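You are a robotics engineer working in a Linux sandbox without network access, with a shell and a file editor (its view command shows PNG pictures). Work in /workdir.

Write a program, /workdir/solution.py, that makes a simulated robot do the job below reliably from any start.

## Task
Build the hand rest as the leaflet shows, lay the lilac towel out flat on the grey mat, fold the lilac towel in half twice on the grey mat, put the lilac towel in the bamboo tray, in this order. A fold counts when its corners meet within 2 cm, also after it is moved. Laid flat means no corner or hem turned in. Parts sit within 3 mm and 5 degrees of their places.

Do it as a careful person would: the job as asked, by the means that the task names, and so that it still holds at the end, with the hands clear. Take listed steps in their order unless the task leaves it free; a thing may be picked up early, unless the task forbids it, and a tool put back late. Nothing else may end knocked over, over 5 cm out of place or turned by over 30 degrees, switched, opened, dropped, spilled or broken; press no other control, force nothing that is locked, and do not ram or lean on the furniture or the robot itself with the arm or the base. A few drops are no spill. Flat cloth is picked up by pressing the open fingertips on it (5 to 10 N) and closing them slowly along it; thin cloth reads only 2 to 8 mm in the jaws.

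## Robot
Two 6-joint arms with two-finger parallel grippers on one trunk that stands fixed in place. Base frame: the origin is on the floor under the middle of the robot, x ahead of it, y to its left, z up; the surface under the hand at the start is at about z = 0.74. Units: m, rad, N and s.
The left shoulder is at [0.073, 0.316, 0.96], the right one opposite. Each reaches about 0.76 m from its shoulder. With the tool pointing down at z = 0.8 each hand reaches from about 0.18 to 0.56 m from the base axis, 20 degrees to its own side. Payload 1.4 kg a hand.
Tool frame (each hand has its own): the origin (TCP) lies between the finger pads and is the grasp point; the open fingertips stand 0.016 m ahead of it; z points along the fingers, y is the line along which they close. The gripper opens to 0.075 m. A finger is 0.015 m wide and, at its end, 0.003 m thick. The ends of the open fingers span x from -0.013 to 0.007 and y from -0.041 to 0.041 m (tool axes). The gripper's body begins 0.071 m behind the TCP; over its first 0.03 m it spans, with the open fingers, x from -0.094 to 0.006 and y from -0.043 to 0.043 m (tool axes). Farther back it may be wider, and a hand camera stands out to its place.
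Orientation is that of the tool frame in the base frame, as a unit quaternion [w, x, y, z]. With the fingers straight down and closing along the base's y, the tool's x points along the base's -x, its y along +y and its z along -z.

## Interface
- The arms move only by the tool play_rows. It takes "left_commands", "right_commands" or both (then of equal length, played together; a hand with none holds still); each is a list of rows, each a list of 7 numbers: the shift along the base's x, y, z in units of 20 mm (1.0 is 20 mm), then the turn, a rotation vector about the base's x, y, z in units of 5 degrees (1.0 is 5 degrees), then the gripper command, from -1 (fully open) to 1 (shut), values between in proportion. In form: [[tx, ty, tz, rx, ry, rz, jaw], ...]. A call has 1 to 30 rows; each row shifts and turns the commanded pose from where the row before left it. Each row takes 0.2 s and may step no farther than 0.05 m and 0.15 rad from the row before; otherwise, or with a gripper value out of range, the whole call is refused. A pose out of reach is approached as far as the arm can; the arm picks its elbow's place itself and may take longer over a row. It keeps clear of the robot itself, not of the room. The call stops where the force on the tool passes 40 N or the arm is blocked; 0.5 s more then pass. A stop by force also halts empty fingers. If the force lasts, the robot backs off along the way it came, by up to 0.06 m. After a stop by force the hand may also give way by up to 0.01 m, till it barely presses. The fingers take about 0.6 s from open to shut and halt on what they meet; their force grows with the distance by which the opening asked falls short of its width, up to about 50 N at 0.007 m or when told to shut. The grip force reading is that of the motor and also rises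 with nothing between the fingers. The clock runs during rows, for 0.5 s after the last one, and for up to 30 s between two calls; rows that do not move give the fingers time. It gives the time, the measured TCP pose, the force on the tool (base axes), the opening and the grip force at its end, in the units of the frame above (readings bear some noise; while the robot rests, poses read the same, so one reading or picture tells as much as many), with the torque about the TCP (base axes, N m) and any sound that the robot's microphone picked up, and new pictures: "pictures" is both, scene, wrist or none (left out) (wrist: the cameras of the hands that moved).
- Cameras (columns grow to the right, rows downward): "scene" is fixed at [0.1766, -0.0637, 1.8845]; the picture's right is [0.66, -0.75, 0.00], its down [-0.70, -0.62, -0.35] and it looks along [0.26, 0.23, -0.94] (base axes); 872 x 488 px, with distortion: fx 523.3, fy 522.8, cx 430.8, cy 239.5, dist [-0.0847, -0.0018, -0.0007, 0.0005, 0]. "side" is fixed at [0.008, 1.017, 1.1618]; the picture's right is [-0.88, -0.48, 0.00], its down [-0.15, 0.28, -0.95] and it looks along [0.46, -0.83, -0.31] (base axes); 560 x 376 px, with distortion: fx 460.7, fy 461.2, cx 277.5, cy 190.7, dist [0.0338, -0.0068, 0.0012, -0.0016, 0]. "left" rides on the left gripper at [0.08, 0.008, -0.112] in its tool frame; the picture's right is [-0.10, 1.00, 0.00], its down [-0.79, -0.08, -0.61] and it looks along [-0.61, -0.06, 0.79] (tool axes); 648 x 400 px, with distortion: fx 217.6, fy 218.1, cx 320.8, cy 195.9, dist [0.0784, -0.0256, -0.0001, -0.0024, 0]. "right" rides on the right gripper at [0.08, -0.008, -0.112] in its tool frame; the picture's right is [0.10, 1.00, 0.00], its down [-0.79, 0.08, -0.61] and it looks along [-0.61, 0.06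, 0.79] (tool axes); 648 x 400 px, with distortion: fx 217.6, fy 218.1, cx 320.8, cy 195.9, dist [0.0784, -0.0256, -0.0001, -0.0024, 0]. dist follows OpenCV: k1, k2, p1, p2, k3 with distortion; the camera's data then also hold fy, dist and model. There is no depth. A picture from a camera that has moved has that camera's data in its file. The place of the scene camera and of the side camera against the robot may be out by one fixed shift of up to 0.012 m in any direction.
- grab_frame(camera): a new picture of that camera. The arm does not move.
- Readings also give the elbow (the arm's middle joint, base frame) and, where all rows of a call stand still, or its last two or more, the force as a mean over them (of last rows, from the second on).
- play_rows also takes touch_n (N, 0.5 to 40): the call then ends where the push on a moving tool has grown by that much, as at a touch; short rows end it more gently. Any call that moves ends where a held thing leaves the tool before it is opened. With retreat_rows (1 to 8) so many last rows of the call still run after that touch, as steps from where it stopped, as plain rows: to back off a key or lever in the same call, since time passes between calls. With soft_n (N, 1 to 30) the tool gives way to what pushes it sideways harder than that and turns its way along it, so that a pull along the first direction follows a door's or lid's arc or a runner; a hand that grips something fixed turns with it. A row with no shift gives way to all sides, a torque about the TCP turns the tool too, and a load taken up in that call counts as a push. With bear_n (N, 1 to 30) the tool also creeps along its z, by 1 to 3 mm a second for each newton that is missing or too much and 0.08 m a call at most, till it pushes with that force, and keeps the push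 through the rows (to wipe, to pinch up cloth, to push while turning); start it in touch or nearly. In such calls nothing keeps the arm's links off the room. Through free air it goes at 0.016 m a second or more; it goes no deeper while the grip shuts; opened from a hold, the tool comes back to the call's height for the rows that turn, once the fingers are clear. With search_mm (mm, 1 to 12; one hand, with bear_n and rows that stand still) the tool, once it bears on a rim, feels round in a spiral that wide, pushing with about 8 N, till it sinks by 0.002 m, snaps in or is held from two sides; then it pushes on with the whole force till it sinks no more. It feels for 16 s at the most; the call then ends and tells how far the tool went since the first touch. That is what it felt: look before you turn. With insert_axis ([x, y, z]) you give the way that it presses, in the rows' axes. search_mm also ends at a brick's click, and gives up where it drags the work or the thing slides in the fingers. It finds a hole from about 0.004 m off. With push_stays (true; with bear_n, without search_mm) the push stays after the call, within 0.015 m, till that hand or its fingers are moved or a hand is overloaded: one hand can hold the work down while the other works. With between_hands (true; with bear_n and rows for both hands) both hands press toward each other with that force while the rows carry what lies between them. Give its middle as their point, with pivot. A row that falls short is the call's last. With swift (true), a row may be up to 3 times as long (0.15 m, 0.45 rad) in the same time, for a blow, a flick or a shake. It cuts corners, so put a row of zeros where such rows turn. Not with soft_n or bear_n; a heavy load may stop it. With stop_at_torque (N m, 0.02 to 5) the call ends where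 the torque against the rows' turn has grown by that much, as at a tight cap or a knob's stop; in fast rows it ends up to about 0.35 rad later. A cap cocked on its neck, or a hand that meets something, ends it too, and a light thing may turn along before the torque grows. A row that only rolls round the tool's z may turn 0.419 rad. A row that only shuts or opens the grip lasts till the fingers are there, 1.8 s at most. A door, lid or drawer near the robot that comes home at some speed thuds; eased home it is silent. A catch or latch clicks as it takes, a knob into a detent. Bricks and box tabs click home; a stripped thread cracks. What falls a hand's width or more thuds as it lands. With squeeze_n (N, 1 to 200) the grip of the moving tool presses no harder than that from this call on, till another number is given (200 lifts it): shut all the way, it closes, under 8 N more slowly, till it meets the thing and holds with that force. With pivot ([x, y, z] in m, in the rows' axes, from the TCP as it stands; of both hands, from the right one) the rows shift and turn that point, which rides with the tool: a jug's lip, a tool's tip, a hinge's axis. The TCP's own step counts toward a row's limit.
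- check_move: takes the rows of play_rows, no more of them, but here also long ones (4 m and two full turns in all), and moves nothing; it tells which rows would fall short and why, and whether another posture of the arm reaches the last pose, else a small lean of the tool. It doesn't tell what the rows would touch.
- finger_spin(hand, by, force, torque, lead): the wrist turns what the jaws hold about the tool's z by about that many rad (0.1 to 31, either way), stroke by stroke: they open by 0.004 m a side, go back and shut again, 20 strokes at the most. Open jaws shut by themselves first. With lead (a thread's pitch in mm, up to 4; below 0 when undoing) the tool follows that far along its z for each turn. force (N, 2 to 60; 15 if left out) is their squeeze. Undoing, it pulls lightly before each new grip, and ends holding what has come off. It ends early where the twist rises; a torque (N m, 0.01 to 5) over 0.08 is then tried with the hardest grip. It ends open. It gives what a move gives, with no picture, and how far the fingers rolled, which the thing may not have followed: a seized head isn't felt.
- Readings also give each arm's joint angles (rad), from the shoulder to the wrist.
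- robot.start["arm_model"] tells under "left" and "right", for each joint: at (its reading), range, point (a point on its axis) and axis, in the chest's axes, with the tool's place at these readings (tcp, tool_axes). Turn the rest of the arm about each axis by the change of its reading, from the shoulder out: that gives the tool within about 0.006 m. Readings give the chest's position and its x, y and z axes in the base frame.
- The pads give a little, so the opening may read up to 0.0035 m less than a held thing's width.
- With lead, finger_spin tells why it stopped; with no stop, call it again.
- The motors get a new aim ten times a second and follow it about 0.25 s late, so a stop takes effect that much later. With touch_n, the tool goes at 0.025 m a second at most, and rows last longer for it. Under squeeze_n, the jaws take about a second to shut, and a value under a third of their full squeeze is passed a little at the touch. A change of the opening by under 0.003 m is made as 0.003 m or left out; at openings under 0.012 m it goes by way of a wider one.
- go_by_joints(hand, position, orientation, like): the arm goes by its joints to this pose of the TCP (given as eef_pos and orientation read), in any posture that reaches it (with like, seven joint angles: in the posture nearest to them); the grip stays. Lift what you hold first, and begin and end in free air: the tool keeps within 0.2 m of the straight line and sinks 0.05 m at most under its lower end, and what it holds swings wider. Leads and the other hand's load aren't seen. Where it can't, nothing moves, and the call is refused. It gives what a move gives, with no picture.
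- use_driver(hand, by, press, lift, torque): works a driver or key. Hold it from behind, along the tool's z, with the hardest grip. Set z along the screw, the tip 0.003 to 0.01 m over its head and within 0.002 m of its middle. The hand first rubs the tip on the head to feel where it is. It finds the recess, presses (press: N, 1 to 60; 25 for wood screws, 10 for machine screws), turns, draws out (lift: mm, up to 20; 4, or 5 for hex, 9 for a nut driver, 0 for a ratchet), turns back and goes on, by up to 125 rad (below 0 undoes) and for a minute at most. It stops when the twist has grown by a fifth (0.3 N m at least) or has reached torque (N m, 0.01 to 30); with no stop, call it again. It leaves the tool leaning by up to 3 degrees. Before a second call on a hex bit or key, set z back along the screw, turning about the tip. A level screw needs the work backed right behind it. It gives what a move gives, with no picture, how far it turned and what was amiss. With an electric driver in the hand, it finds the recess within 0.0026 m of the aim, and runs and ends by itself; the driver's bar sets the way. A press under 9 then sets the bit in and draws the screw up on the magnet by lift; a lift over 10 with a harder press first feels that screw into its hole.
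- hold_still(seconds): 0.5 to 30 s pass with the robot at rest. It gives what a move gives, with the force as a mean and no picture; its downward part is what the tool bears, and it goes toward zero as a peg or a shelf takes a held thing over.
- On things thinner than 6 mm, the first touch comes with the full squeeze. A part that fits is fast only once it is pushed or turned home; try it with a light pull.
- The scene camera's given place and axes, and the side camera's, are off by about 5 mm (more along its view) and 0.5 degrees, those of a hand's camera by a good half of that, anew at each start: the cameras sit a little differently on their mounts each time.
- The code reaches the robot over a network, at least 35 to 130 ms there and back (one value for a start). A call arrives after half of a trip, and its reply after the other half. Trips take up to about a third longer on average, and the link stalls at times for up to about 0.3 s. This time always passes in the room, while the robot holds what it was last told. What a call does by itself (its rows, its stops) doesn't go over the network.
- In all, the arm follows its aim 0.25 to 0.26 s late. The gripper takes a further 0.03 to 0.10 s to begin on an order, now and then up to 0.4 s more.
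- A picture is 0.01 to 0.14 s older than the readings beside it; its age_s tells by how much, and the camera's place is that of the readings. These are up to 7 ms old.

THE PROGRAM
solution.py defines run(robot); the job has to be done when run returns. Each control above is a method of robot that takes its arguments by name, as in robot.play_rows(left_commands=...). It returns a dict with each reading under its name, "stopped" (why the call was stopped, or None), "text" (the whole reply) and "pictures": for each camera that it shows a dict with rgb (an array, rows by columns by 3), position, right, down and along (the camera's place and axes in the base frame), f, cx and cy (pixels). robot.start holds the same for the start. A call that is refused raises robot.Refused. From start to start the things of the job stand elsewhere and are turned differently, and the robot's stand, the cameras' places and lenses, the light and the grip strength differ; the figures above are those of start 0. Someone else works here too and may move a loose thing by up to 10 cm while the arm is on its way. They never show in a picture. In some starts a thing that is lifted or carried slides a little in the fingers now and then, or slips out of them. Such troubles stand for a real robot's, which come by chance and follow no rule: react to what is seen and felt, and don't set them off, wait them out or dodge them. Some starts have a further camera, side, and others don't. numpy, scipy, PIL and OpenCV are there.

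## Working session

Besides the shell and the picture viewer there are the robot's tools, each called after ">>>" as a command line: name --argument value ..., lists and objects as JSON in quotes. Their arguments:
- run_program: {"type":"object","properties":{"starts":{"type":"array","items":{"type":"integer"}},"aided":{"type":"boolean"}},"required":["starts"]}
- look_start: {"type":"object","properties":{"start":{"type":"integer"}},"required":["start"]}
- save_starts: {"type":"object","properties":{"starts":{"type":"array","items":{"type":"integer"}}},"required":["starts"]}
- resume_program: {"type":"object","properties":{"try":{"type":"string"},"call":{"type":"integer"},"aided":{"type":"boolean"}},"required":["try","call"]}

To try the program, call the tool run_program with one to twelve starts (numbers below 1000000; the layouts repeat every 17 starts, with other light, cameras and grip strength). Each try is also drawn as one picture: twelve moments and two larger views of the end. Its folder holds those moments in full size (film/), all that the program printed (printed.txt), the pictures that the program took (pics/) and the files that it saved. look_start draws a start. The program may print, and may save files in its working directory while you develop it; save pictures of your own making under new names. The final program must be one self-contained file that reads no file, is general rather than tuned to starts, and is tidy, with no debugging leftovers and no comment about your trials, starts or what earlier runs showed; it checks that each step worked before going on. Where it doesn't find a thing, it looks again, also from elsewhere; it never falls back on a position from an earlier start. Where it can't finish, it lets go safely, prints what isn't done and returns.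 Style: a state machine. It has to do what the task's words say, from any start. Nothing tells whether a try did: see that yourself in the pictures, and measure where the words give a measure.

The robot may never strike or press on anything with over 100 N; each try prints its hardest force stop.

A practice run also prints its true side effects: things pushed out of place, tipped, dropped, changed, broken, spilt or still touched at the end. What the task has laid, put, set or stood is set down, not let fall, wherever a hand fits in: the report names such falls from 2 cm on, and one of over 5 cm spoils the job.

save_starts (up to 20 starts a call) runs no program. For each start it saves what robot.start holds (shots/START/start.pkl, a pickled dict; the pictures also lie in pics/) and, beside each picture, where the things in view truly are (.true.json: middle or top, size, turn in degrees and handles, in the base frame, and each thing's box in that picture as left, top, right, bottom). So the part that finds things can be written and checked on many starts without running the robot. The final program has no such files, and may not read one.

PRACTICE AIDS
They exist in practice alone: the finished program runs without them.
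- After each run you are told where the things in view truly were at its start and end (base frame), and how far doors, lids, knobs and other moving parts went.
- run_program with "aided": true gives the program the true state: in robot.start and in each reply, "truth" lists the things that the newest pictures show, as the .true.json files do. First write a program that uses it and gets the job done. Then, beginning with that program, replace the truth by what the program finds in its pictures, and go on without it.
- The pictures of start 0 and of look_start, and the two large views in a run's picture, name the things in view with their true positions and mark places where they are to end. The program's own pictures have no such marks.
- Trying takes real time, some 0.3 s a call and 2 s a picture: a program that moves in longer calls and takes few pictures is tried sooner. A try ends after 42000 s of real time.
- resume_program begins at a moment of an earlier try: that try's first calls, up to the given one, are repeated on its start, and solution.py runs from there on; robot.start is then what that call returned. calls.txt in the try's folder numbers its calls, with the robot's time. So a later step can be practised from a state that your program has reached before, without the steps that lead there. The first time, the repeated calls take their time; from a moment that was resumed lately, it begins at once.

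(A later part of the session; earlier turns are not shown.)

>>> run_program --starts '[100,101,102,103,104,105,106,107,108,109,110,111]'

```text
start 100: the program ran to its end; ended at 327 s after 158 calls; force stops 0; side effects: none; picture: runs/087_start100/film.png
truly, at the start (base frame, m): hand rest foot middle [0.577, 0.367, 0.75], turned 45.0 degrees; wrist cushion middle [0.411, 0.507, 0.76], turned 1.0 degrees; gold post middle [0.421, 0.426, 0.772], turned -106.0 degrees; gold post middle [0.339, 0.568, 0.772], turned 125.0 degrees; gold post middle [0.347, 0.389, 0.772], turned -55.0 degrees; lilac towel middle [0.451, -0.23, 0.761], its own corners [[0.549, -0.17, 0.743], [0.489, -0.274, 0.743], [0.484, -0.34, 0.75], [0.357, -0.132, 0.75]], 30% lying open; grey mat top [0.512, 0.15, 0.741], turned -90.0 degrees; tray top [0.677, -0.18, 0.745], turned -90.0 degrees
truly, at the end (base frame, m): hand rest foot middle [0.439, 0.523, 0.749], turned 30.0 degrees; wrist cushion middle [0.44, 0.237, 0.761], turned -14.0 degrees; gold post middle [0.427, 0.401, 0.772], turned -10.0 degrees; gold post middle [0.339, 0.568, 0.772], turned 125.0 degrees; gold post middle [0.452, 0.317, 0.774], turned 81.0 degrees; lilac towel middle [0.451, -0.23, 0.761], its own corners [[0.549, -0.17, 0.743], [0.489, -0.274, 0.743], [0.484, -0.34, 0.75], [0.357, -0.132, 0.75]], 30% lying open; grey mat top [0.512, 0.15, 0.741], turned -90.0 degrees; tray top [0.677, -0.18, 0.745], turned -90.0 degrees
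stand post: the post is not where it was
stand post: the post is not where it was
stand post: the post is not where it was
stand post: the post is not where it was
fit post: there is no way to take a post to the foot
stand post: the post is not where it was
stand post: the post is not where it was
fit post: there is no way to take a post to the foot
fit post: there is no way to take a post to the foot
stand post: the post is not where it was
fit post: there is no way to take a post to the foot
stand post: the post is not where it was
stand post: the post is not where it was
stand post: the post is not where it was
fit post: there is no way to take a post to the foot
fit post: there is no way to take a post to the foot
stand post: there is no way to pick a fallen post up
fit post: there is no way to take a post to the foot
fit post: there is no way to take a post to the foot
fit post: there is no way to take a post to the foot
stand post: the post is not where it was
Not done: build the hand rest, lay the towel out flat, fold the towel once, fold the towel again, put the towel in the tray

start 101: the program ran to its end; ended at 1486 s after 767 calls; force stops 0; side effects: none; picture: runs/087_start101/film.png
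truly, at the start (base frame, m): hand rest foot middle [0.55, 0.405, 0.749], turned -6.0 degrees; wrist cushion middle [0.522, 0.624, 0.76], turned -84.0 degrees; gold post middle [0.317, 0.486, 0.772], turned 125.0 degrees; gold post middle [0.415, 0.543, 0.772], turned -125.0 degrees; gold post middle [0.361, 0.43, 0.772], turned -21.0 degrees; lilac towel middle [0.385, -0.184, 0.76], its own corners [[0.463, -0.1, 0.743], [0.417, -0.221, 0.742], [0.448, -0.274, 0.746], [0.255, -0.127, 0.749]], 34% lying open; grey mat top [0.462, 0.15, 0.741], turned -90.0 degrees; tray top [0.627, -0.18, 0.745], turned -90.0 degrees
truly, at the end (base frame, m): hand rest foot middle [0.319, 0.644, 0.749], turned 88.0 degrees; wrist cushion middle [0.319, 0.644, 0.821], turned -92.0 degrees; gold post middle [0.319, 0.644, 0.779], turned 141.0 degrees; gold post middle [0.321, 0.713, 0.779], turned -99.0 degrees; gold post middle [0.317, 0.574, 0.779], turned 1.0 degrees; lilac towel middle [0.629, -0.18, 0.757], its own corners [[0.556, -0.121, 0.767], [0.555, -0.106, 0.761], [0.556, -0.109, 0.755], [0.553, -0.119, 0.748]], 27% lying open; grey mat top [0.462, 0.15, 0.741], turned -90.0 degrees; tray top [0.627, -0.18, 0.745], turned -90.0 degrees
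place foot: the foot is not in the hand
unfold towel: the towel could not be pinched
spread towel: a corner of the towel is not where it was
spread towel: a hand did not get over the towel

start 102: the program ran to its end; ended at 1628 s after 819 calls; force stops 0; side effects: none; picture: runs/087_start102/film.png
truly, at the start (base frame, m): hand rest foot middle [0.501, 0.342, 0.75], turned -159.0 degrees; wrist cushion middle [0.499, 0.481, 0.76], turned -3.0 degrees; gold post middle [0.276, 0.423, 0.772], turned 84.0 degrees; gold post middle [0.305, 0.332, 0.772], turned -16.0 degrees; gold post middle [0.288, 0.472, 0.772], turned -135.0 degrees; lilac towel middle [0.339, -0.218, 0.76], its own corners [[0.403, -0.126, 0.743], [0.368, -0.259, 0.743], [0.385, -0.331, 0.743], [0.221, -0.157, 0.749]], 36% lying open; grey mat top [0.412, 0.1, 0.741], turned -90.0 degrees; tray top [0.577, -0.23, 0.745], turned -90.0 degrees; bamboo tray middle [0.577, -0.23, 0.752], turned -90.0 degrees
truly, at the end (base frame, m): hand rest foot middle [0.34, 0.627, 0.749], turned -144.0 degrees; wrist cushion middle [0.341, 0.627, 0.821], turned 35.0 degrees; gold post middle [0.34, 0.627, 0.779], turned 104.0 degrees; gold post middle [0.283, 0.587, 0.779], turned 28.0 degrees; gold post middle [0.397, 0.667, 0.779], turned 128.0 degrees; lilac towel middle [0.576, -0.217, 0.758], its own corners [[0.519, -0.142, 0.765], [0.511, -0.139, 0.76], [0.51, -0.133, 0.751], [0.508, -0.15, 0.748]], 26% lying open; grey mat top [0.412, 0.1, 0.741], turned -90.0 degrees; tray top [0.577, -0.23, 0.745], turned -90.0 degrees
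spread towel: a hand did not get down to the towel
pull towel: a hand did not get down to the towel
spread towel: a hand did not get over the towel
spread towel: a hand did not get over the towel

start 103: the program ran to its end; ended at 445 s after 261 calls; force stops 0; side effects: none; picture: runs/087_start103/film.png
truly, at the start (base frame, m): hand rest foot middle [0.505, 0.261, 0.75], turned -171.0 degrees; wrist cushion middle [0.525, 0.435, 0.76], turned 7.0 degrees; gold post middle [0.376, 0.37, 0.772], turned -170.0 degrees; gold post middle [0.597, 0.348, 0.772], turned 2.0 degrees; gold post middle [0.32, 0.334, 0.772], turned 140.0 degrees; lilac towel middle [0.421, -0.288, 0.761], its own corners [[0.495, -0.207, 0.743], [0.45, -0.32, 0.742], [0.476, -0.394, 0.754], [0.302, -0.215, 0.749]], 32% lying open; grey mat top [0.512, 0.05, 0.741], turned -90.0 degrees; tray top [0.677, -0.28, 0.745], turned -90.0 degrees
truly, at the end (base frame, m): hand rest foot middle [0.428, 0.555, 0.749], turned -142.0 degrees; wrist cushion middle [0.43, 0.556, 0.821], turned 38.0 degrees; gold post middle [0.484, 0.599, 0.779], turned -147.0 degrees; gold post middle [0.374, 0.512, 0.779], turned 31.0 degrees; gold post middle [0.429, 0.555, 0.779], turned 167.0 degrees; lilac towel middle [0.675, -0.284, 0.757], its own corners [[0.597, -0.221, 0.761], [0.598, -0.224, 0.773], [0.601, -0.229, 0.748], [0.597, -0.216, 0.754]], 26% lying open; grey mat top [0.512, 0.05, 0.741], turned -90.0 degrees; tray top [0.677, -0.28, 0.745], turned -90.0 degrees

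start 104: the program ran to its end; ended at 933 s after 491 calls; force stops 0; side effects: none; picture: runs/087_start104/film.png
truly, at the start (base frame, m): hand rest foot middle [0.381, 0.238, 0.749], turned 84.0 degrees; wrist cushion middle [0.63, 0.198, 0.76], turned 3.0 degrees; gold post middle [0.485, 0.31, 0.772], turned -2.0 degrees; gold post middle [0.636, 0.278, 0.772], turned -178.0 degrees; gold post middle [0.346, 0.414, 0.772], turned -141.0 degrees; lilac towel middle [0.43, -0.365, 0.759], its own corners [[0.523, -0.297, 0.743], [0.468, -0.412, 0.743], [0.462, -0.482, 0.745], [0.324, -0.272, 0.749]], 36% lying open; grey mat top [0.512, -0.05, 0.741], turned -90.0 degrees; tray top [0.677, -0.38, 0.745], turned -90.0 degrees
truly, at the end (base frame, m): hand rest foot middle [0.409, 0.36, 0.749], turned 54.0 degrees; wrist cushion middle [0.41, 0.36, 0.821], turned 54.0 degrees; gold post middle [0.451, 0.416, 0.779], turned 14.0 degrees; gold post middle [0.409, 0.36, 0.779], turned -165.0 degrees; gold post middle [0.368, 0.303, 0.779], turned -163.0 degrees; lilac towel middle [0.672, -0.381, 0.757], its own corners [[0.593, -0.314, 0.748], [0.599, -0.324, 0.77], [0.606, -0.308, 0.763], [0.594, -0.312, 0.761]], 26% lying open; grey mat top [0.512, -0.05, 0.741], turned -90.0 degrees; tray top [0.677, -0.38, 0.745], turned -90.0 degrees
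unfold towel: the towel could not be pinched

start 105: the program ran to its end; ended at 2555 s after 1303 calls; force stops 0; side effects: none; picture: runs/087_start105/film.png
truly, at the start (base frame, m): hand rest foot middle [0.641, 0.435, 0.749], turned 78.0 degrees; wrist cushion middle [0.494, 0.513, 0.76], turned 64.0 degrees; gold post middle [0.383, 0.397, 0.772], turned -6.0 degrees; gold post middle [0.342, 0.414, 0.772], turned 12.0 degrees; gold post middle [0.388, 0.564, 0.772], turned -144.0 degrees; lilac towel middle [0.442, -0.239, 0.759], its own corners [[0.511, -0.144, 0.743], [0.48, -0.274, 0.743], [0.515, -0.323, 0.746], [0.297, -0.2, 0.75]], 35% lying open; grey mat top [0.512, 0.1, 0.741], turned -90.0 degrees; tray top [0.677, -0.23, 0.745], turned -90.0 degrees
truly, at the end (base frame, m): hand rest foot middle [0.451, 0.468, 0.749], turned 163.0 degrees; wrist cushion middle [0.451, 0.468, 0.821], turned -17.0 degrees; gold post middle [0.518, 0.448, 0.779], turned 12.0 degrees; gold post middle [0.384, 0.49, 0.779], turned 38.0 degrees; gold post middle [0.45, 0.469, 0.779], turned -160.0 degrees; lilac towel middle [0.668, -0.226, 0.757], its own corners [[0.612, -0.164, 0.748], [0.591, -0.154, 0.754], [0.586, -0.15, 0.762], [0.601, -0.167, 0.767]], 28% lying open; grey mat top [0.512, 0.1, 0.741], turned -90.0 degrees; tray top [0.677, -0.23, 0.745], turned -90.0 degrees
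place foot: the foot is not in the hand
fit post: the foot is not where it was
fit post: the foot is not where it was
unfold towel: the towel could not be pinched
Not done: the towel does not lie in the tray with its corners within 2 cm

start 106: the program ran to its end; ended at 429 s after 262 calls; force stops 0; side effects: none; picture: runs/087_start106/film.png
truly, at the start (base frame, m): hand rest foot middle [0.438, 0.254, 0.749], turned 3.0 degrees; wrist cushion middle [0.497, 0.426, 0.76], turned 62.0 degrees; gold post middle [0.285, 0.263, 0.772], turned -144.0 degrees; gold post middle [0.32, 0.411, 0.772], turned -6.0 degrees; gold post middle [0.262, 0.48, 0.772], turned 33.0 degrees; lilac towel middle [0.353, -0.375, 0.76], its own corners [[0.427, -0.286, 0.743], [0.387, -0.411, 0.743], [0.424, -0.462, 0.746], [0.212, -0.331, 0.751]], 34% lying open; grey mat top [0.412, 0.0, 0.741], turned -90.0 degrees; tray top [0.577, -0.33, 0.745], turned -90.0 degrees; bamboo tray middle [0.577, -0.33, 0.752], turned -90.0 degrees
truly, at the end (base frame, m): hand rest foot middle [0.432, 0.518, 0.749], turned 63.0 degrees; wrist cushion middle [0.432, 0.519, 0.821], turned 63.0 degrees; gold post middle [0.4, 0.455, 0.779], turned -110.0 degrees; gold post middle [0.464, 0.58, 0.779], turned 5.0 degrees; gold post middle [0.432, 0.518, 0.779], turned 21.0 degrees; lilac towel middle [0.579, -0.338, 0.757], its own corners [[0.504, -0.269, 0.76], [0.502, -0.279, 0.767], [0.504, -0.278, 0.748], [0.504, -0.269, 0.755]], 26% lying open; grey mat top [0.412, 0.0, 0.741], turned -90.0 degrees; tray top [0.577, -0.33, 0.745], turned -90.0 degrees

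start 107: the program ran to its end; ended at 609 s after 337 calls; force stops 0; side effects: none; picture: runs/087_start107/film.png
truly, at the start (base frame, m): hand rest foot middle [0.508, 0.223, 0.75], turned -34.0 degrees; wrist cushion middle [0.545, 0.417, 0.76], turned 38.0 degrees; gold post middle [0.297, 0.236, 0.772], turned -71.0 degrees; gold post middle [0.324, 0.344, 0.772], turned -22.0 degrees; gold post middle [0.38, 0.306, 0.772], turned 90.0 degrees; lilac towel middle [0.369, -0.29, 0.759], its own corners [[0.456, -0.215, 0.743], [0.41, -0.335, 0.743], [0.414, -0.399, 0.747], [0.248, -0.214, 0.748]], 35% lying open; grey mat top [0.462, 0.0, 0.741], turned -90.0 degrees; tray top [0.627, -0.33, 0.745], turned -90.0 degrees
truly, at the end (base frame, m): hand rest foot middle [0.425, 0.482, 0.749], turned 26.0 degrees; wrist cushion middle [0.426, 0.482, 0.821], turned 27.0 degrees; gold post middle [0.363, 0.451, 0.779], turned -28.0 degrees; gold post middle [0.488, 0.513, 0.779], turned -6.0 degrees; gold post middle [0.425, 0.482, 0.779], turned 115.0 degrees; lilac towel middle [0.625, -0.34, 0.757], its own corners [[0.548, -0.284, 0.748], [0.547, -0.282, 0.768], [0.547, -0.273, 0.761], [0.545, -0.276, 0.756]], 26% lying open; grey mat top [0.462, 0.0, 0.741], turned -90.0 degrees; tray top [0.627, -0.33, 0.745], turned -90.0 degrees
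spread towel: a hand did not get over the towel
spread towel: the towel slipped out of the fingers

start 108: the program ran to its end; ended at 2204 s after 1082 calls; force stops 0; side effects: none; picture: runs/087_start108/film.png
truly, at the start (base frame, m): hand rest foot middle [0.553, 0.252, 0.75], turned 123.0 degrees; wrist cushion middle [0.565, 0.485, 0.76], turned 18.0 degrees; gold post middle [0.395, 0.343, 0.772], turned 165.0 degrees; gold post middle [0.336, 0.367, 0.772], turned -79.0 degrees; gold post middle [0.376, 0.445, 0.772], turned 54.0 degrees; lilac towel middle [0.381, -0.246, 0.76], its own corners [[0.458, -0.172, 0.744], [0.412, -0.275, 0.742], [0.43, -0.348, 0.749], [0.272, -0.162, 0.749]], 32% lying open; grey mat top [0.462, 0.05, 0.741], turned -90.0 degrees; tray top [0.627, -0.28, 0.745], turned -90.0 degrees
truly, at the end (base frame, m): hand rest foot middle [0.379, 0.569, 0.749], turned -147.0 degrees; wrist cushion middle [0.38, 0.57, 0.821], turned 33.0 degrees; gold post middle [0.321, 0.532, 0.779], turned -163.0 degrees; gold post middle [0.379, 0.569, 0.779], turned -54.0 degrees; gold post middle [0.438, 0.607, 0.779], turned 68.0 degrees; lilac towel middle [0.629, -0.297, 0.757], its own corners [[0.556, -0.236, 0.748], [0.549, -0.247, 0.766], [0.551, -0.23, 0.759], [0.548, -0.231, 0.753]], 26% lying open; grey mat top [0.462, 0.05, 0.741], turned -90.0 degrees; tray top [0.627, -0.28, 0.745], turned -90.0 degrees
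put away: the towel slipped out of the fingers
spread towel: the towel slipped out of the fingers
unfold towel: the towel could not be pinched

start 109: the program ran to its end; ended at 428 s after 249 calls; force stops 0; side effects: none; picture: runs/087_start109/film.png
truly, at the start (base frame, m): hand rest foot middle [0.443, 0.247, 0.749], turned -165.0 degrees; wrist cushion middle [0.509, 0.427, 0.76], turned 13.0 degrees; gold post middle [0.282, 0.334, 0.772], turned 173.0 degrees; gold post middle [0.312, 0.422, 0.772], turned 31.0 degrees; gold post middle [0.301, 0.253, 0.772], turned -93.0 degrees; lilac towel middle [0.416, -0.357, 0.761], its own corners [[0.507, -0.294, 0.743], [0.453, -0.402, 0.743], [0.451, -0.466, 0.748], [0.314, -0.263, 0.75]], 32% lying open; grey mat top [0.462, 0.0, 0.741], turned -90.0 degrees; tray top [0.627, -0.33, 0.745], turned -90.0 degrees
truly, at the end (base frame, m): hand rest foot middle [0.463, 0.311, 0.749], turned 180.0 degrees; wrist cushion middle [0.463, 0.311, 0.821], turned 0.0 degrees; gold post middle [0.463, 0.311, 0.779], turned 164.0 degrees; gold post middle [0.393, 0.311, 0.779], turned 5.0 degrees; gold post middle [0.533, 0.311, 0.779], turned -117.0 degrees; lilac towel middle [0.627, -0.333, 0.757], its own corners [[0.555, -0.263, 0.761], [0.554, -0.278, 0.772], [0.548, -0.272, 0.749], [0.548, -0.265, 0.755]], 27% lying open; grey mat top [0.462, 0.0, 0.741], turned -90.0 degrees; tray top [0.627, -0.33, 0.745], turned -90.0 degrees

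start 110: the program ran to its end; ended at 1687 s after 841 calls; force stops 0; side effects: none; picture: runs/087_start110/film.png
truly, at the start (base frame, m): hand rest foot middle [0.546, 0.151, 0.75], turned -97.0 degrees; wrist cushion middle [0.565, 0.325, 0.76], turned 173.0 degrees; gold post middle [0.353, 0.402, 0.772], turned -68.0 degrees; gold post middle [0.61, 0.404, 0.772], turned 33.0 degrees; gold post middle [0.43, 0.191, 0.772], turned 13.0 degrees; lilac towel middle [0.386, -0.367, 0.76], its own corners [[0.453, -0.279, 0.743], [0.421, -0.407, 0.743], [0.447, -0.472, 0.743], [0.269, -0.305, 0.749]], 33% lying open; grey mat top [0.462, -0.05, 0.741], turned -90.0 degrees; tray top [0.627, -0.38, 0.745], turned -90.0 degrees
truly, at the end (base frame, m): hand rest foot middle [0.416, 0.48, 0.749], turned -37.0 degrees; wrist cushion middle [0.416, 0.479, 0.821], turned 144.0 degrees; gold post middle [0.471, 0.438, 0.779], turned -68.0 degrees; gold post middle [0.36, 0.522, 0.779], turned 58.0 degrees; gold post middle [0.415, 0.48, 0.779], turned 54.0 degrees; lilac towel middle [0.63, -0.381, 0.757], its own corners [[0.553, -0.322, 0.766], [0.56, -0.315, 0.748], [0.561, -0.309, 0.754], [0.555, -0.308, 0.76]], 27% lying open; grey mat top [0.462, -0.05, 0.741], turned -90.0 degrees; tray top [0.627, -0.38, 0.745], turned -90.0 degrees
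spread towel: the towel slipped out of the fingers
unfold towel: the towel could not be pinched

start 111: the program ran to its end; ended at 2085 s after 999 calls; force stops 0; side effects: none; picture: runs/087_start111/film.png
truly, at the start (base frame, m): hand rest foot middle [0.358, 0.209, 0.75], turned -142.0 degrees; wrist cushion middle [0.518, 0.466, 0.76], turned -54.0 degrees; gold post middle [0.486, 0.254, 0.772], turned 67.0 degrees; gold post middle [0.331, 0.426, 0.772], turned -113.0 degrees; gold post middle [0.549, 0.217, 0.772], turned 18.0 degrees; lilac towel middle [0.331, -0.374, 0.76], its own corners [[0.396, -0.282, 0.743], [0.375, -0.415, 0.742], [0.401, -0.467, 0.744], [0.184, -0.339, 0.748]], 37% lying open; grey mat top [0.412, 0.0, 0.741], turned -90.0 degrees; tray top [0.577, -0.33, 0.745], turned -90.0 degrees; bamboo tray middle [0.577, -0.33, 0.752], turned -90.0 degrees
truly, at the end (base frame, m): hand rest foot middle [0.362, 0.339, 0.749], turned 173.0 degrees; wrist cushion middle [0.362, 0.34, 0.821], turned -7.0 degrees; gold post middle [0.293, 0.349, 0.779], turned 85.0 degrees; gold post middle [0.432, 0.331, 0.779], turned -132.0 degrees; gold post middle [0.363, 0.339, 0.779], turned -73.0 degrees; lilac towel middle [0.586, -0.345, 0.757], its own corners [[0.509, -0.286, 0.748], [0.51, -0.289, 0.764], [0.512, -0.272, 0.76], [0.506, -0.278, 0.755]], 27% lying open; grey mat top [0.412, 0.0, 0.741], turned -90.0 degrees; tray top [0.577, -0.33, 0.745], turned -90.0 degrees
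spread towel: the towel slipped out of the fingers
spread towel: a hand with the towel was stopped on its way
unfold towel: the towel could not be pinched
spread towel: a hand did not get over the towel
spread towel: a hand did not get down to the towel
spread towel: a corner of the towel is not where it was
```

```bash
cd /workdir; ls runs/087_start100 runs/087_start100/pics | head -90 | tr '\n' ' '; echo; sed -n 44,75p runs/087_start100/calls.txt | cut -c1-150
```

```text
runs/087_start100: calls.txt film film.png pics printed.txt solution.py  runs/087_start100/pics: 000_left.json 000_left.png 000_right.json 000_right.png 000_scene.json 000_scene.png 000_side.json 000_side.png 003_scene.json 003_scene.png 005_left.json 005_left.png 008_left.json 008_left.png 010_left.json 010_left.png 013_left.json 013_left.png 015_left.json 015_left.png 017_left.json 017_left.png 020_left.json 020_left.png 022_left.json 022_left.png 025_left.json 025_left.png 027_left.json 027_left.png 032_right.json 032_right.png 034_right.json 034_right.png 036_right.json 036_right.png 039_right.json 039_right.png 041_right.json 041_right.png 043_right.json 043_right.png 046_right.json 046_right.png 048_right.json 048_right.png 050_right.json 050_right.png 053_scene.json 053_scene.png 055_left.json 055_left.png 076_scene.json 076_scene.png 079_left.json 079_left.png 097_scene.json 097_scene.png 099_left.json 099_left.png 102_scene.json 102_scene.png 104_left.json 104_left.png 107_scene.json 107_scene.png 109_left.json 109_left.png 123_scene.json 123_scene.png 125_left.json 125_left.png 128_scene.json 128_scene.png 131_left.json 131_left.png 133_scene.json 133_scene.png 135_left.json 135_left.png 148_scene.json 
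44 74.6 s play_rows
45 74.7 s grab_frame
46 76.2 s play_rows
47 77.2 s play_rows
48 78.3 s play_rows
49 80.5 s play_rows
50 82.0 s play_rows
51 83.0 s play_rows
52 86.9 s play_rows
53 88.2 s play_rows
54 89.2 s play_rows
55 90.3 s play_rows
56 91.3 s play_rows
57 92.3 s play_rows
58 94.0 s play_rows
59 95.6 s play_rows
60 99.5 s play_rows
61 99.6 s grab_frame
62 105.3 s play_rows
63 105.5 s grab_frame
64 106.8 s play_rows
65 107.8 s play_rows
66 108.9 s play_rows
67 110.0 s play_rows
68 111.5 s play_rows
69 113.4 s play_rows
70 114.6 s play_rows
71 116.9 s play_rows
72 118.2 s play_rows
73 119.2 s play_rows
74 120.6 s play_rows
75 122.0 s play_rows
```

View /workdir/runs/087_start100/film.png

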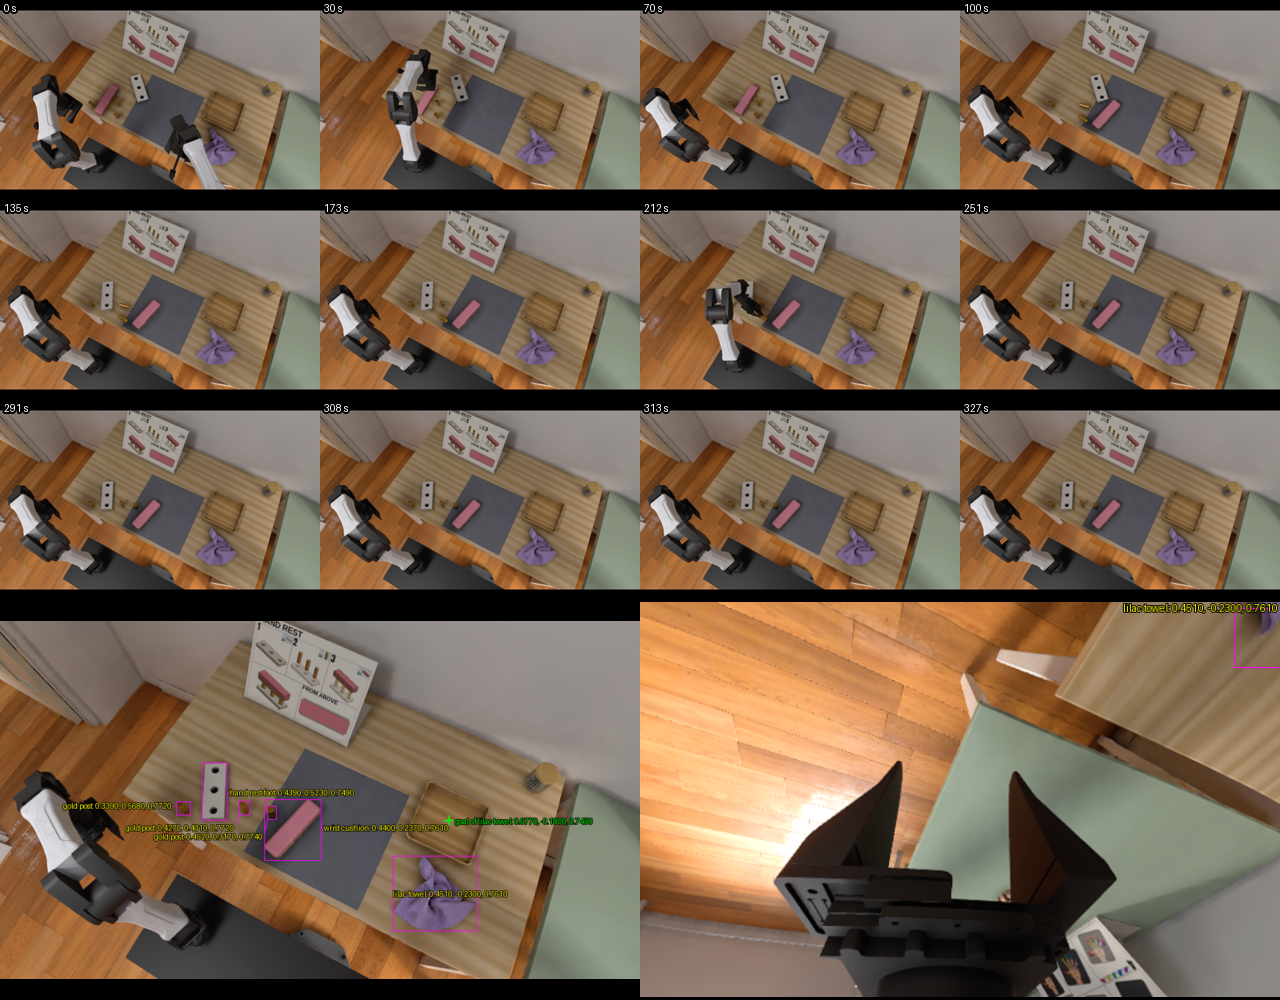

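```bash
cd /workdir && ls && cat runs/087_start100/printed.txt | head -80 && wc -l src/*
```

```text
__pycache__
b.sh
build.sh
dev
lib.py
log.txt
my
pics
runs
shots
solution.py
src
src_ctx5a
start0
stand post: the post is not where it was
stand post: the post is not where it was
stand post: the post is not where it was
stand post: the post is not where it was
fit post: there is no way to take a post to the foot
stand post: the post is not where it was
stand post: the post is not where it was
fit post: there is no way to take a post to the foot
fit post: there is no way to take a post to the foot
stand post: the post is not where it was
fit post: there is no way to take a post to the foot
stand post: the post is not where it was
stand post: the post is not where it was
stand post: the post is not where it was
fit post: there is no way to take a post to the foot
fit post: there is no way to take a post to the foot
stand post: there is no way to pick a fallen post up
fit post: there is no way to take a post to the foot
fit post: there is no way to take a post to the foot
fit post: there is no way to take a post to the foot
stand post: the post is not where it was
Not done: build the hand rest, lay the towel out flat, fold the towel once, fold the towel again, put the towel in the tray
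    47 src/00_head.py
   158 src/10_geom.py
   137 src/20_camera.py
   263 src/30_rig.py
   174 src/40_calib.py
   269 src/45_parts_sight.py
   233 src/50_towel_sight.py
   181 src/55_transfer.py
   273 src/57_assembly.py
   210 src/60_towel.py
   253 src/65_towel_steps.py
   240 src/90_job.py
  2438 total
```

```bash
cd /workdir && cat src/57_assembly.py
```

```text
# ---------------------------------------------------------------------------------------------
# Building the hand rest
# ---------------------------------------------------------------------------------------------

OFF_MAT = 0.12
SPINS = np.arange(0, 2 * np.pi, np.pi / 10)


def tips_at(point, axes):
    """The tool with the lowest corner of its fingertips at the point's height, and their middle over the point."""
    ends = np.array([[-0.011, 0, TIP], [0.007, 0, TIP]]) @ axes.T
    return Solid(point - at_height(ends.mean(0), ends[:, 2].min()), axes)


def foot_grips():
    """Across the foot's middle; or, only to slide it, by the middle hole and an end hole or a long side."""
    for half, tilt in itertools.product((0.0, np.pi), np.arange(0.0, 0.6, 0.05)):
        yield Grip(0.5 * tilt + 0.1, tips_at(-0.004 * UP, tool_axes(half, tilt)), OPEN, 0.069, LIFTS)
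        for (across, opening, width), sign in itertools.product(((X, 0.067, 0.051), (Y, 0.041, 0.027)), (1, -1)):
            point = at_height(sign * across * (opening / 2 + 0.0015), FOOT[2] / 2 - 0.008)
            tool = tips_at(point, tool_axes(heading(across) - np.pi / 2 + half, tilt))
            yield Grip(0.5 * abs(tilt - 0.1) + 0.1 * across[1], tool, opening, width, LIFTS[:1])


def foot_hooks():
    """The shut fingers hooked into the middle hole, to draw a far foot nearer without turning it."""
    for spin, tilt in itertools.product(SPINS, np.arange(0.3, 0.9, 0.05)):
        tool = tips_at(0.006 * bearing(spin) + (FOOT[2] / 2 - 0.008) * UP, tool_axes(spin, tilt))
        yield Grip(tilt, tool, 0.0, 0.0, [0.0])


def post_grip(tilt, below=0.012):
    return Grip(tilt, Solid((POST_LENGTH / 2 - below) * UP + 0.003 * -X, tool_axes(0.0, tilt)), 0.046, 0.021)


def cushion_grips():
    """Across the cushion's middle, where it has no leaning to tip in the fingers."""
    for tilt in np.arange(0.0, 0.8, 0.05):
        yield Grip(tilt, Solid(-0.003 * X + 0.002 * UP, tool_axes(0.0, tilt)), OPEN, 0.053)


def spine(middles, yaw, size):
    """Points along the middle line of a long part, for each of its places."""
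    return middles[:, None] + np.linspace(-0.5, 0.5, 9)[:, None] * (size[0] - 0.7 * size[1]) * bearing(yaw)[:2]


def least_on(bench, field, middles, yaw, size):
    """The least that a field of distances leaves beside a long part, for each of its places."""
    return sample(field, bench.chart.cells(spine(middles, yaw, size))).min(1) - 0.55 * size[1]


def spot_costs(hand, bench, middles, yaw, size, off_mat):
    """What speaks against these places for a long part: being near the mat, or too far or too near for the arm."""
    outward = middles - SHOULDER[hand.side][:2]
    crowding = np.maximum(0, off_mat - least_on(bench, bench.off_mat, middles, yaw, size))
    return (100 * crowding ** 2 + 15 * np.maximum(0, np.linalg.norm(outward, axis=1) - 0.44)
            + 8 * np.maximum(0, 0.28 - spine(middles, yaw, size)[..., 0].min(1))
            + 0.1 * np.abs(wrap(yaw - np.arctan2(outward[:, 1], outward[:, 0]), np.pi)))


def spots_for(hand, bench, thing, size, room, off_mat, sliding=False):
    """The best free place for a long part at each turn, with its cost; when sliding, with a free way there."""
    middles, spots = bench.chart.points[::4, ::4].reshape(-1, 2), []
    shift = middles - thing.middle[:2]
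    for twist in np.linspace(-np.pi / 2, np.pi / 2, 13):
        free = least_on(bench, room, middles, thing.yaw + twist, size)
        cost = (spot_costs(hand, bench, middles, thing.yaw + twist, size, off_mat) + 10 * (free < 0.012)
                + 12 * np.maximum(0, 0.03 - free) + 0.3 * np.linalg.norm(shift, axis=1))
        for share in np.linspace(0.2, 0.85, 5) if sliding else []:
            cost += 10 * (least_on(bench, room, middles - (1 - share) * shift, thing.yaw + share * twist, size) < 0.005)
        if cost.min() < 10:
            middle = at_height(middles[cost.argmin()], thing.middle[2])
            spots.append((cost.min(), Solid.level(middle, thing.yaw + twist)))
    return spots


def foot_spots(hand, bench, sliding, *gone):
    return spots_for(hand, bench, bench.foot, FOOT, bench.room((bench.foot, FOOT), *gone), OFF_MAT, sliding)


def foot_cost(hand, bench, foot):
    return spot_costs(hand, bench, foot.middle[None, :2], foot.yaw, FOOT, OFF_MAT)[0]


def cushion_is_in_the_way(hand, bench):
    """Whether the foot would find a much better place if the cushion were gone."""
    now, then = (min([cost for cost, _ in foot_spots(hand, bench, False, *gone)], default=10.0)
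                 for gone in ([], [(bench.cushion, CUSHION)]))
    return then < min(now, foot_cost(hand, bench, bench.foot)) - 0.4


def plan_foot(hand, bench):
    """A move that takes the foot to a place clearly better for building and for the towel; None if there is none."""
    foot, spots = bench.foot, foot_spots(hand, bench, True) + foot_spots(hand, bench, False)
    nearer = [Solid(foot.toward(spot, share).middle, foot.axes) for _, spot in spots for share in (0.3, 0.5, 0.7)]

    def plan(grips, goals):
        goals = [(cost, goal) for cost, goal in goals if cost < foot_cost(hand, bench, foot) - 0.3]
        return plan_transfer(hand, FOOT, [(foot, grip) for grip in grips], goals, bench.obstacles(foot))

    is_far = norm((foot.middle - SHOULDER[hand.side])[:2]) > 0.52
    return (plan(foot_grips(), spots)
            or plan(foot_hooks(), [(foot_cost(hand, bench, spot), spot) for spot in nearer if is_far]))


def seen_again(fit, view, guess, name):
    solid, share = fit_about(fit, view, guess)
    LOG("share", name, share, solid.middle - guess.middle)
    if share < 0.62:
        raise Trouble("the %s is not where it was" % name)
    return solid


def move_foot(hand, plan):
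    with Load(hand, plan, "foot") as load:
        foot = seen_again(fit_foot, load.hover(plan.thing.raised(0.024)), plan.thing, "foot")
        hand.rig.log("foot", foot, plan)
        load.take(foot, 0.018, 25 if plan.lift < 0.01 else 200)
        load.seen_at(Solid(at_height(load.place.middle, plan.thing.middle[2]), foot.axes))
        if plan.lift:
            load.carry(plan.goal)
            load.lower(plan.goal, min(plan.lift, 0.008))
        else:
            load.drag(plan.goal, 8)
        hand.rig.note("carried")
        load.release()


def take_post(load, bench, post):
    """Looks at the post again from above and takes it."""
    others = [other for other in bench.posts + bench.seated() if other is not post]
    seen = post_near(load.hover(load.plan.thing.raised(0.05)), post, others)
    load.hand.rig.log("post", seen, load.plan)
    if seen is None or stands(seen) != stands(post) or norm(seen.middle - post.middle) > 0.025:
        raise Trouble("the post is not where it was")
    twist = 0.0 if stands(post) else wrap(heading(seen.axes[:, 2]) - heading(post.axes[:, 2]), np.pi)
    seen = Solid(seen.middle, turn(twist * UP) @ load.plan.thing.axes)
    load.take(seen, 0.034, 40)
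    load.seen_at(seen)


def standing_grips(hand, post):
    radial = azimuth(hand.side, post.middle)
    return [(post.spun(radial + spin), post_grip(tilt)._replace(cost=tilt + 0.05 * abs(wrap(spin))))
            for spin in SPINS for tilt in np.arange(0.0, 0.85, 0.1)]


def lying_grips(post):
    """Across a lying post by either end, with the tool leaning along it one way or the other."""
    for half, tilt in itertools.product((0.0, np.pi), np.arange(-0.65, 0.8, 0.05)):
        thing = Solid(post.middle, turn(half * UP) @ post.axes)
        lying = lying_post(post.middle[:2], 0.0, post.middle[2] - POST[0] / 2)
        tool = tips_at(lying.middle + [0.012 * np.sign(-tilt), 0.0, -0.008], tool_axes(0.0, tilt))
        yield thing, Grip(0.3 * abs(tilt), lying.relative(tool), 0.046, 0.021)


def post_spots(hand, bench, post):
    """A few free places for a post that are in easy reach, with their costs."""
    room, points = bench.room((post, POST))[::4, ::4].ravel(), bench.chart.points[::4, ::4].reshape(-1, 2)
    reach = np.linalg.norm(points - SHOULDER[hand.side][:2], axis=1)
    cost = (10 * np.maximum(0, 0.06 - room) + 3 * np.abs(reach - 0.37)
            + np.linalg.norm(points - post.middle[:2], axis=1) + 10 * (room < 0.025))
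    for _ in range(8):
        best = cost.argmin()
        if cost[best] < 10:
            yield cost[best], points[best]
        cost = np.where(np.linalg.norm(points - points[best], axis=1) < 0.05, np.inf, cost)


def stand_post_up(hand, bench, post):
    """Stands a fallen post on its end; if it lies badly for that, lays it where that can be done."""
    choices, spots = list(lying_grips(post)), list(post_spots(hand, bench, post))
    upright = [(cost, standing_post(place).spun(spin).spun(half, Y))
               for cost, place in spots for spin in SPINS[::2] for half in (0.0, np.pi)]
    across = [(cost + 0.6, lying_post(place, azimuth(hand.side, place) + sign * np.pi / 2))
              for cost, place in spots for sign in (1, -1)]
    plan = plan_transfer(hand, POST, choices, upright + across, bench.obstacles(post))
    if plan is None:
        raise Trouble("there is no way to pick a fallen post up")
    with Load(hand, plan, "post") as load:
        take_post(load, bench, post)
        load.carry(plan.goal)
        load.lower(plan.goal, 0.01)
        hand.rig.note("stood")
        load.release()


def behind_posts(view, posts):
    """The view with what these posts hide blanked out."""
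    view = view.standing(view.position, view.axes)
    for post in posts:
        view.hidden = view.hidden | grown(post_pixels(view, post), 2)
    return view


def fit_one_post(hand, bench, post):
    """Takes a standing post and pushes it home in an empty hole."""
    empty = [hole for hole, filled in zip(HOLES, bench.filled) if not filled]
    hole = max(empty, key=lambda hole: norm(bench.foot.points(hole) - post.middle))
    seat = Solid.level(seated_post(bench.foot, hole).middle, azimuth(hand.side, bench.foot.points(hole)))
    plan = plan_transfer(hand, POST, standing_grips(hand, post),
                         [(0.1 * abs(wrap(spin)), seat.spun(spin)) for spin in SPINS], bench.obstacles(post))
    if plan is None:
        raise Trouble("there is no way to take a post to the foot")

    def sight(seat):
        view = hand.look()
        held = fit_post(view, load.place, IN_HAND, on_wood=False)[0]
        foot = seen_again(fit_foot, behind_posts(view, [held] + bench.seated()),
                          bench.foot.nudged(np.r_[seat.middle - plan.goal.middle, 0, 0, 0]), "foot")
        found = Solid(seated_post(foot, hole).middle, seat.axes)
        held = fit_post(view, held.raised(found.middle[2] - seat.middle[2]), IN_HAND, on_wood=False)[0]
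        hand.rig.log("over", foot, load.place.relative(held))
        hand.rig.note("over")
        if norm((held.middle - load.place.middle)[:2]) > 0.007:
            raise Trouble("the post has turned in the fingers")
        load.seen_at(Solid(held.middle, load.place.axes))
        return found

    with Load(hand, plan, "post") as load:
        take_post(load, bench, post)
        aside = bench.foot.axes[:, 1] * np.copysign(0.016, bench.foot.own(SHOULDER[hand.side])[1])
        load.carry(plan.goal.nudged(np.r_[aside + HOLE_DEPTH * UP, 0, 0, 0]))
        load.fit_into(plan.goal, HOLE_DEPTH, aside, sight)


def plan_cushion(hand, bench, goals):
    """The load of the cushion for one of the goals; a hand that must lean across it rolls it as it closes."""
    choices = [(bench.cushion.spun(half).spun(roll, X).raised(0.03 * abs(roll)),
                grip._replace(cost=grip.cost + 1.5 * abs(roll)))
               for half in (0.0, np.pi) for roll in np.arange(-0.35, 0.36, 0.07) for grip in cushion_grips()]
    plan = plan_transfer(hand, CUSHION, choices, goals, bench.obstacles(bench.cushion))
    if plan is None:
        raise Trouble("there is no way to move the cushion")
    return Load(hand, plan, "cushion")


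def take_cushion(load, bench):
    view = load.hover(load.plan.thing.raised(0.06), *bench.cushion.points(BOX_CORNERS * CUSHION))
    cushion = seen_again(fit_cushion, view, bench.cushion, "cushion")
    load.hand.rig.log("cushion", cushion, 1.0, load.plan)
    load.hand.rig.note("cushion", load.hand)
    thing = cushion.carrying(bench.cushion.relative(load.plan.thing))
    load.take(thing, 0.04, 45)
    along = thing.axes[:, 0]
    load.seen_at(load.place.nudged(np.r_[along * (along @ (thing.middle - load.place.middle)), 0, 0, 0]))


def shelve_cushion(hand, bench):
    """Sets the cushion down on the mat for the time being."""
    room = np.where(bench.off_mat < 0.02, bench.room((bench.cushion, CUSHION)), 0.0)
    spots = spots_for(hand, bench, bench.cushion, CUSHION, room, -1.0)
    with plan_cushion(hand, bench, [(cost, spot.spun(half)) for cost, spot in spots for half in (0.0, np.pi)]) as load:
        take_cushion(load, bench)
        load.carry(load.plan.goal)
        load.lower(load.plan.goal, 0.008)
        load.release()


def fit_the_cushion(hand, bench):
    """Takes the cushion and pushes its sockets home over the posts."""
    with plan_cushion(hand, bench, [(0.0, seated_cushion(bench.foot).spun(half)) for half in (0.0, np.pi)]) as load:
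        goal = load.plan.goal
        view = load.hover(goal.raised(SOCKET_DEPTH + 0.004), *bench.foot.points(BOX_CORNERS * FOOT))
        foot = seen_again(fit_foot, behind_posts(view, bench.seated()), bench.foot, "foot")
        hand.rig.log("foot", foot)
        hand.rig.note("foot", hand)
        seat = seated_cushion(foot).carrying(seated_cushion(bench.foot).relative(goal))
        take_cushion(load, bench)
        aside = 0.015 * seat.axes[:, 1]
        load.carry(seat.nudged(np.r_[aside + SOCKET_DEPTH * UP, 0, 0, 0]))
        hand.rig.note("carried")
        load.fit_into(seat, SOCKET_DEPTH, aside)
```

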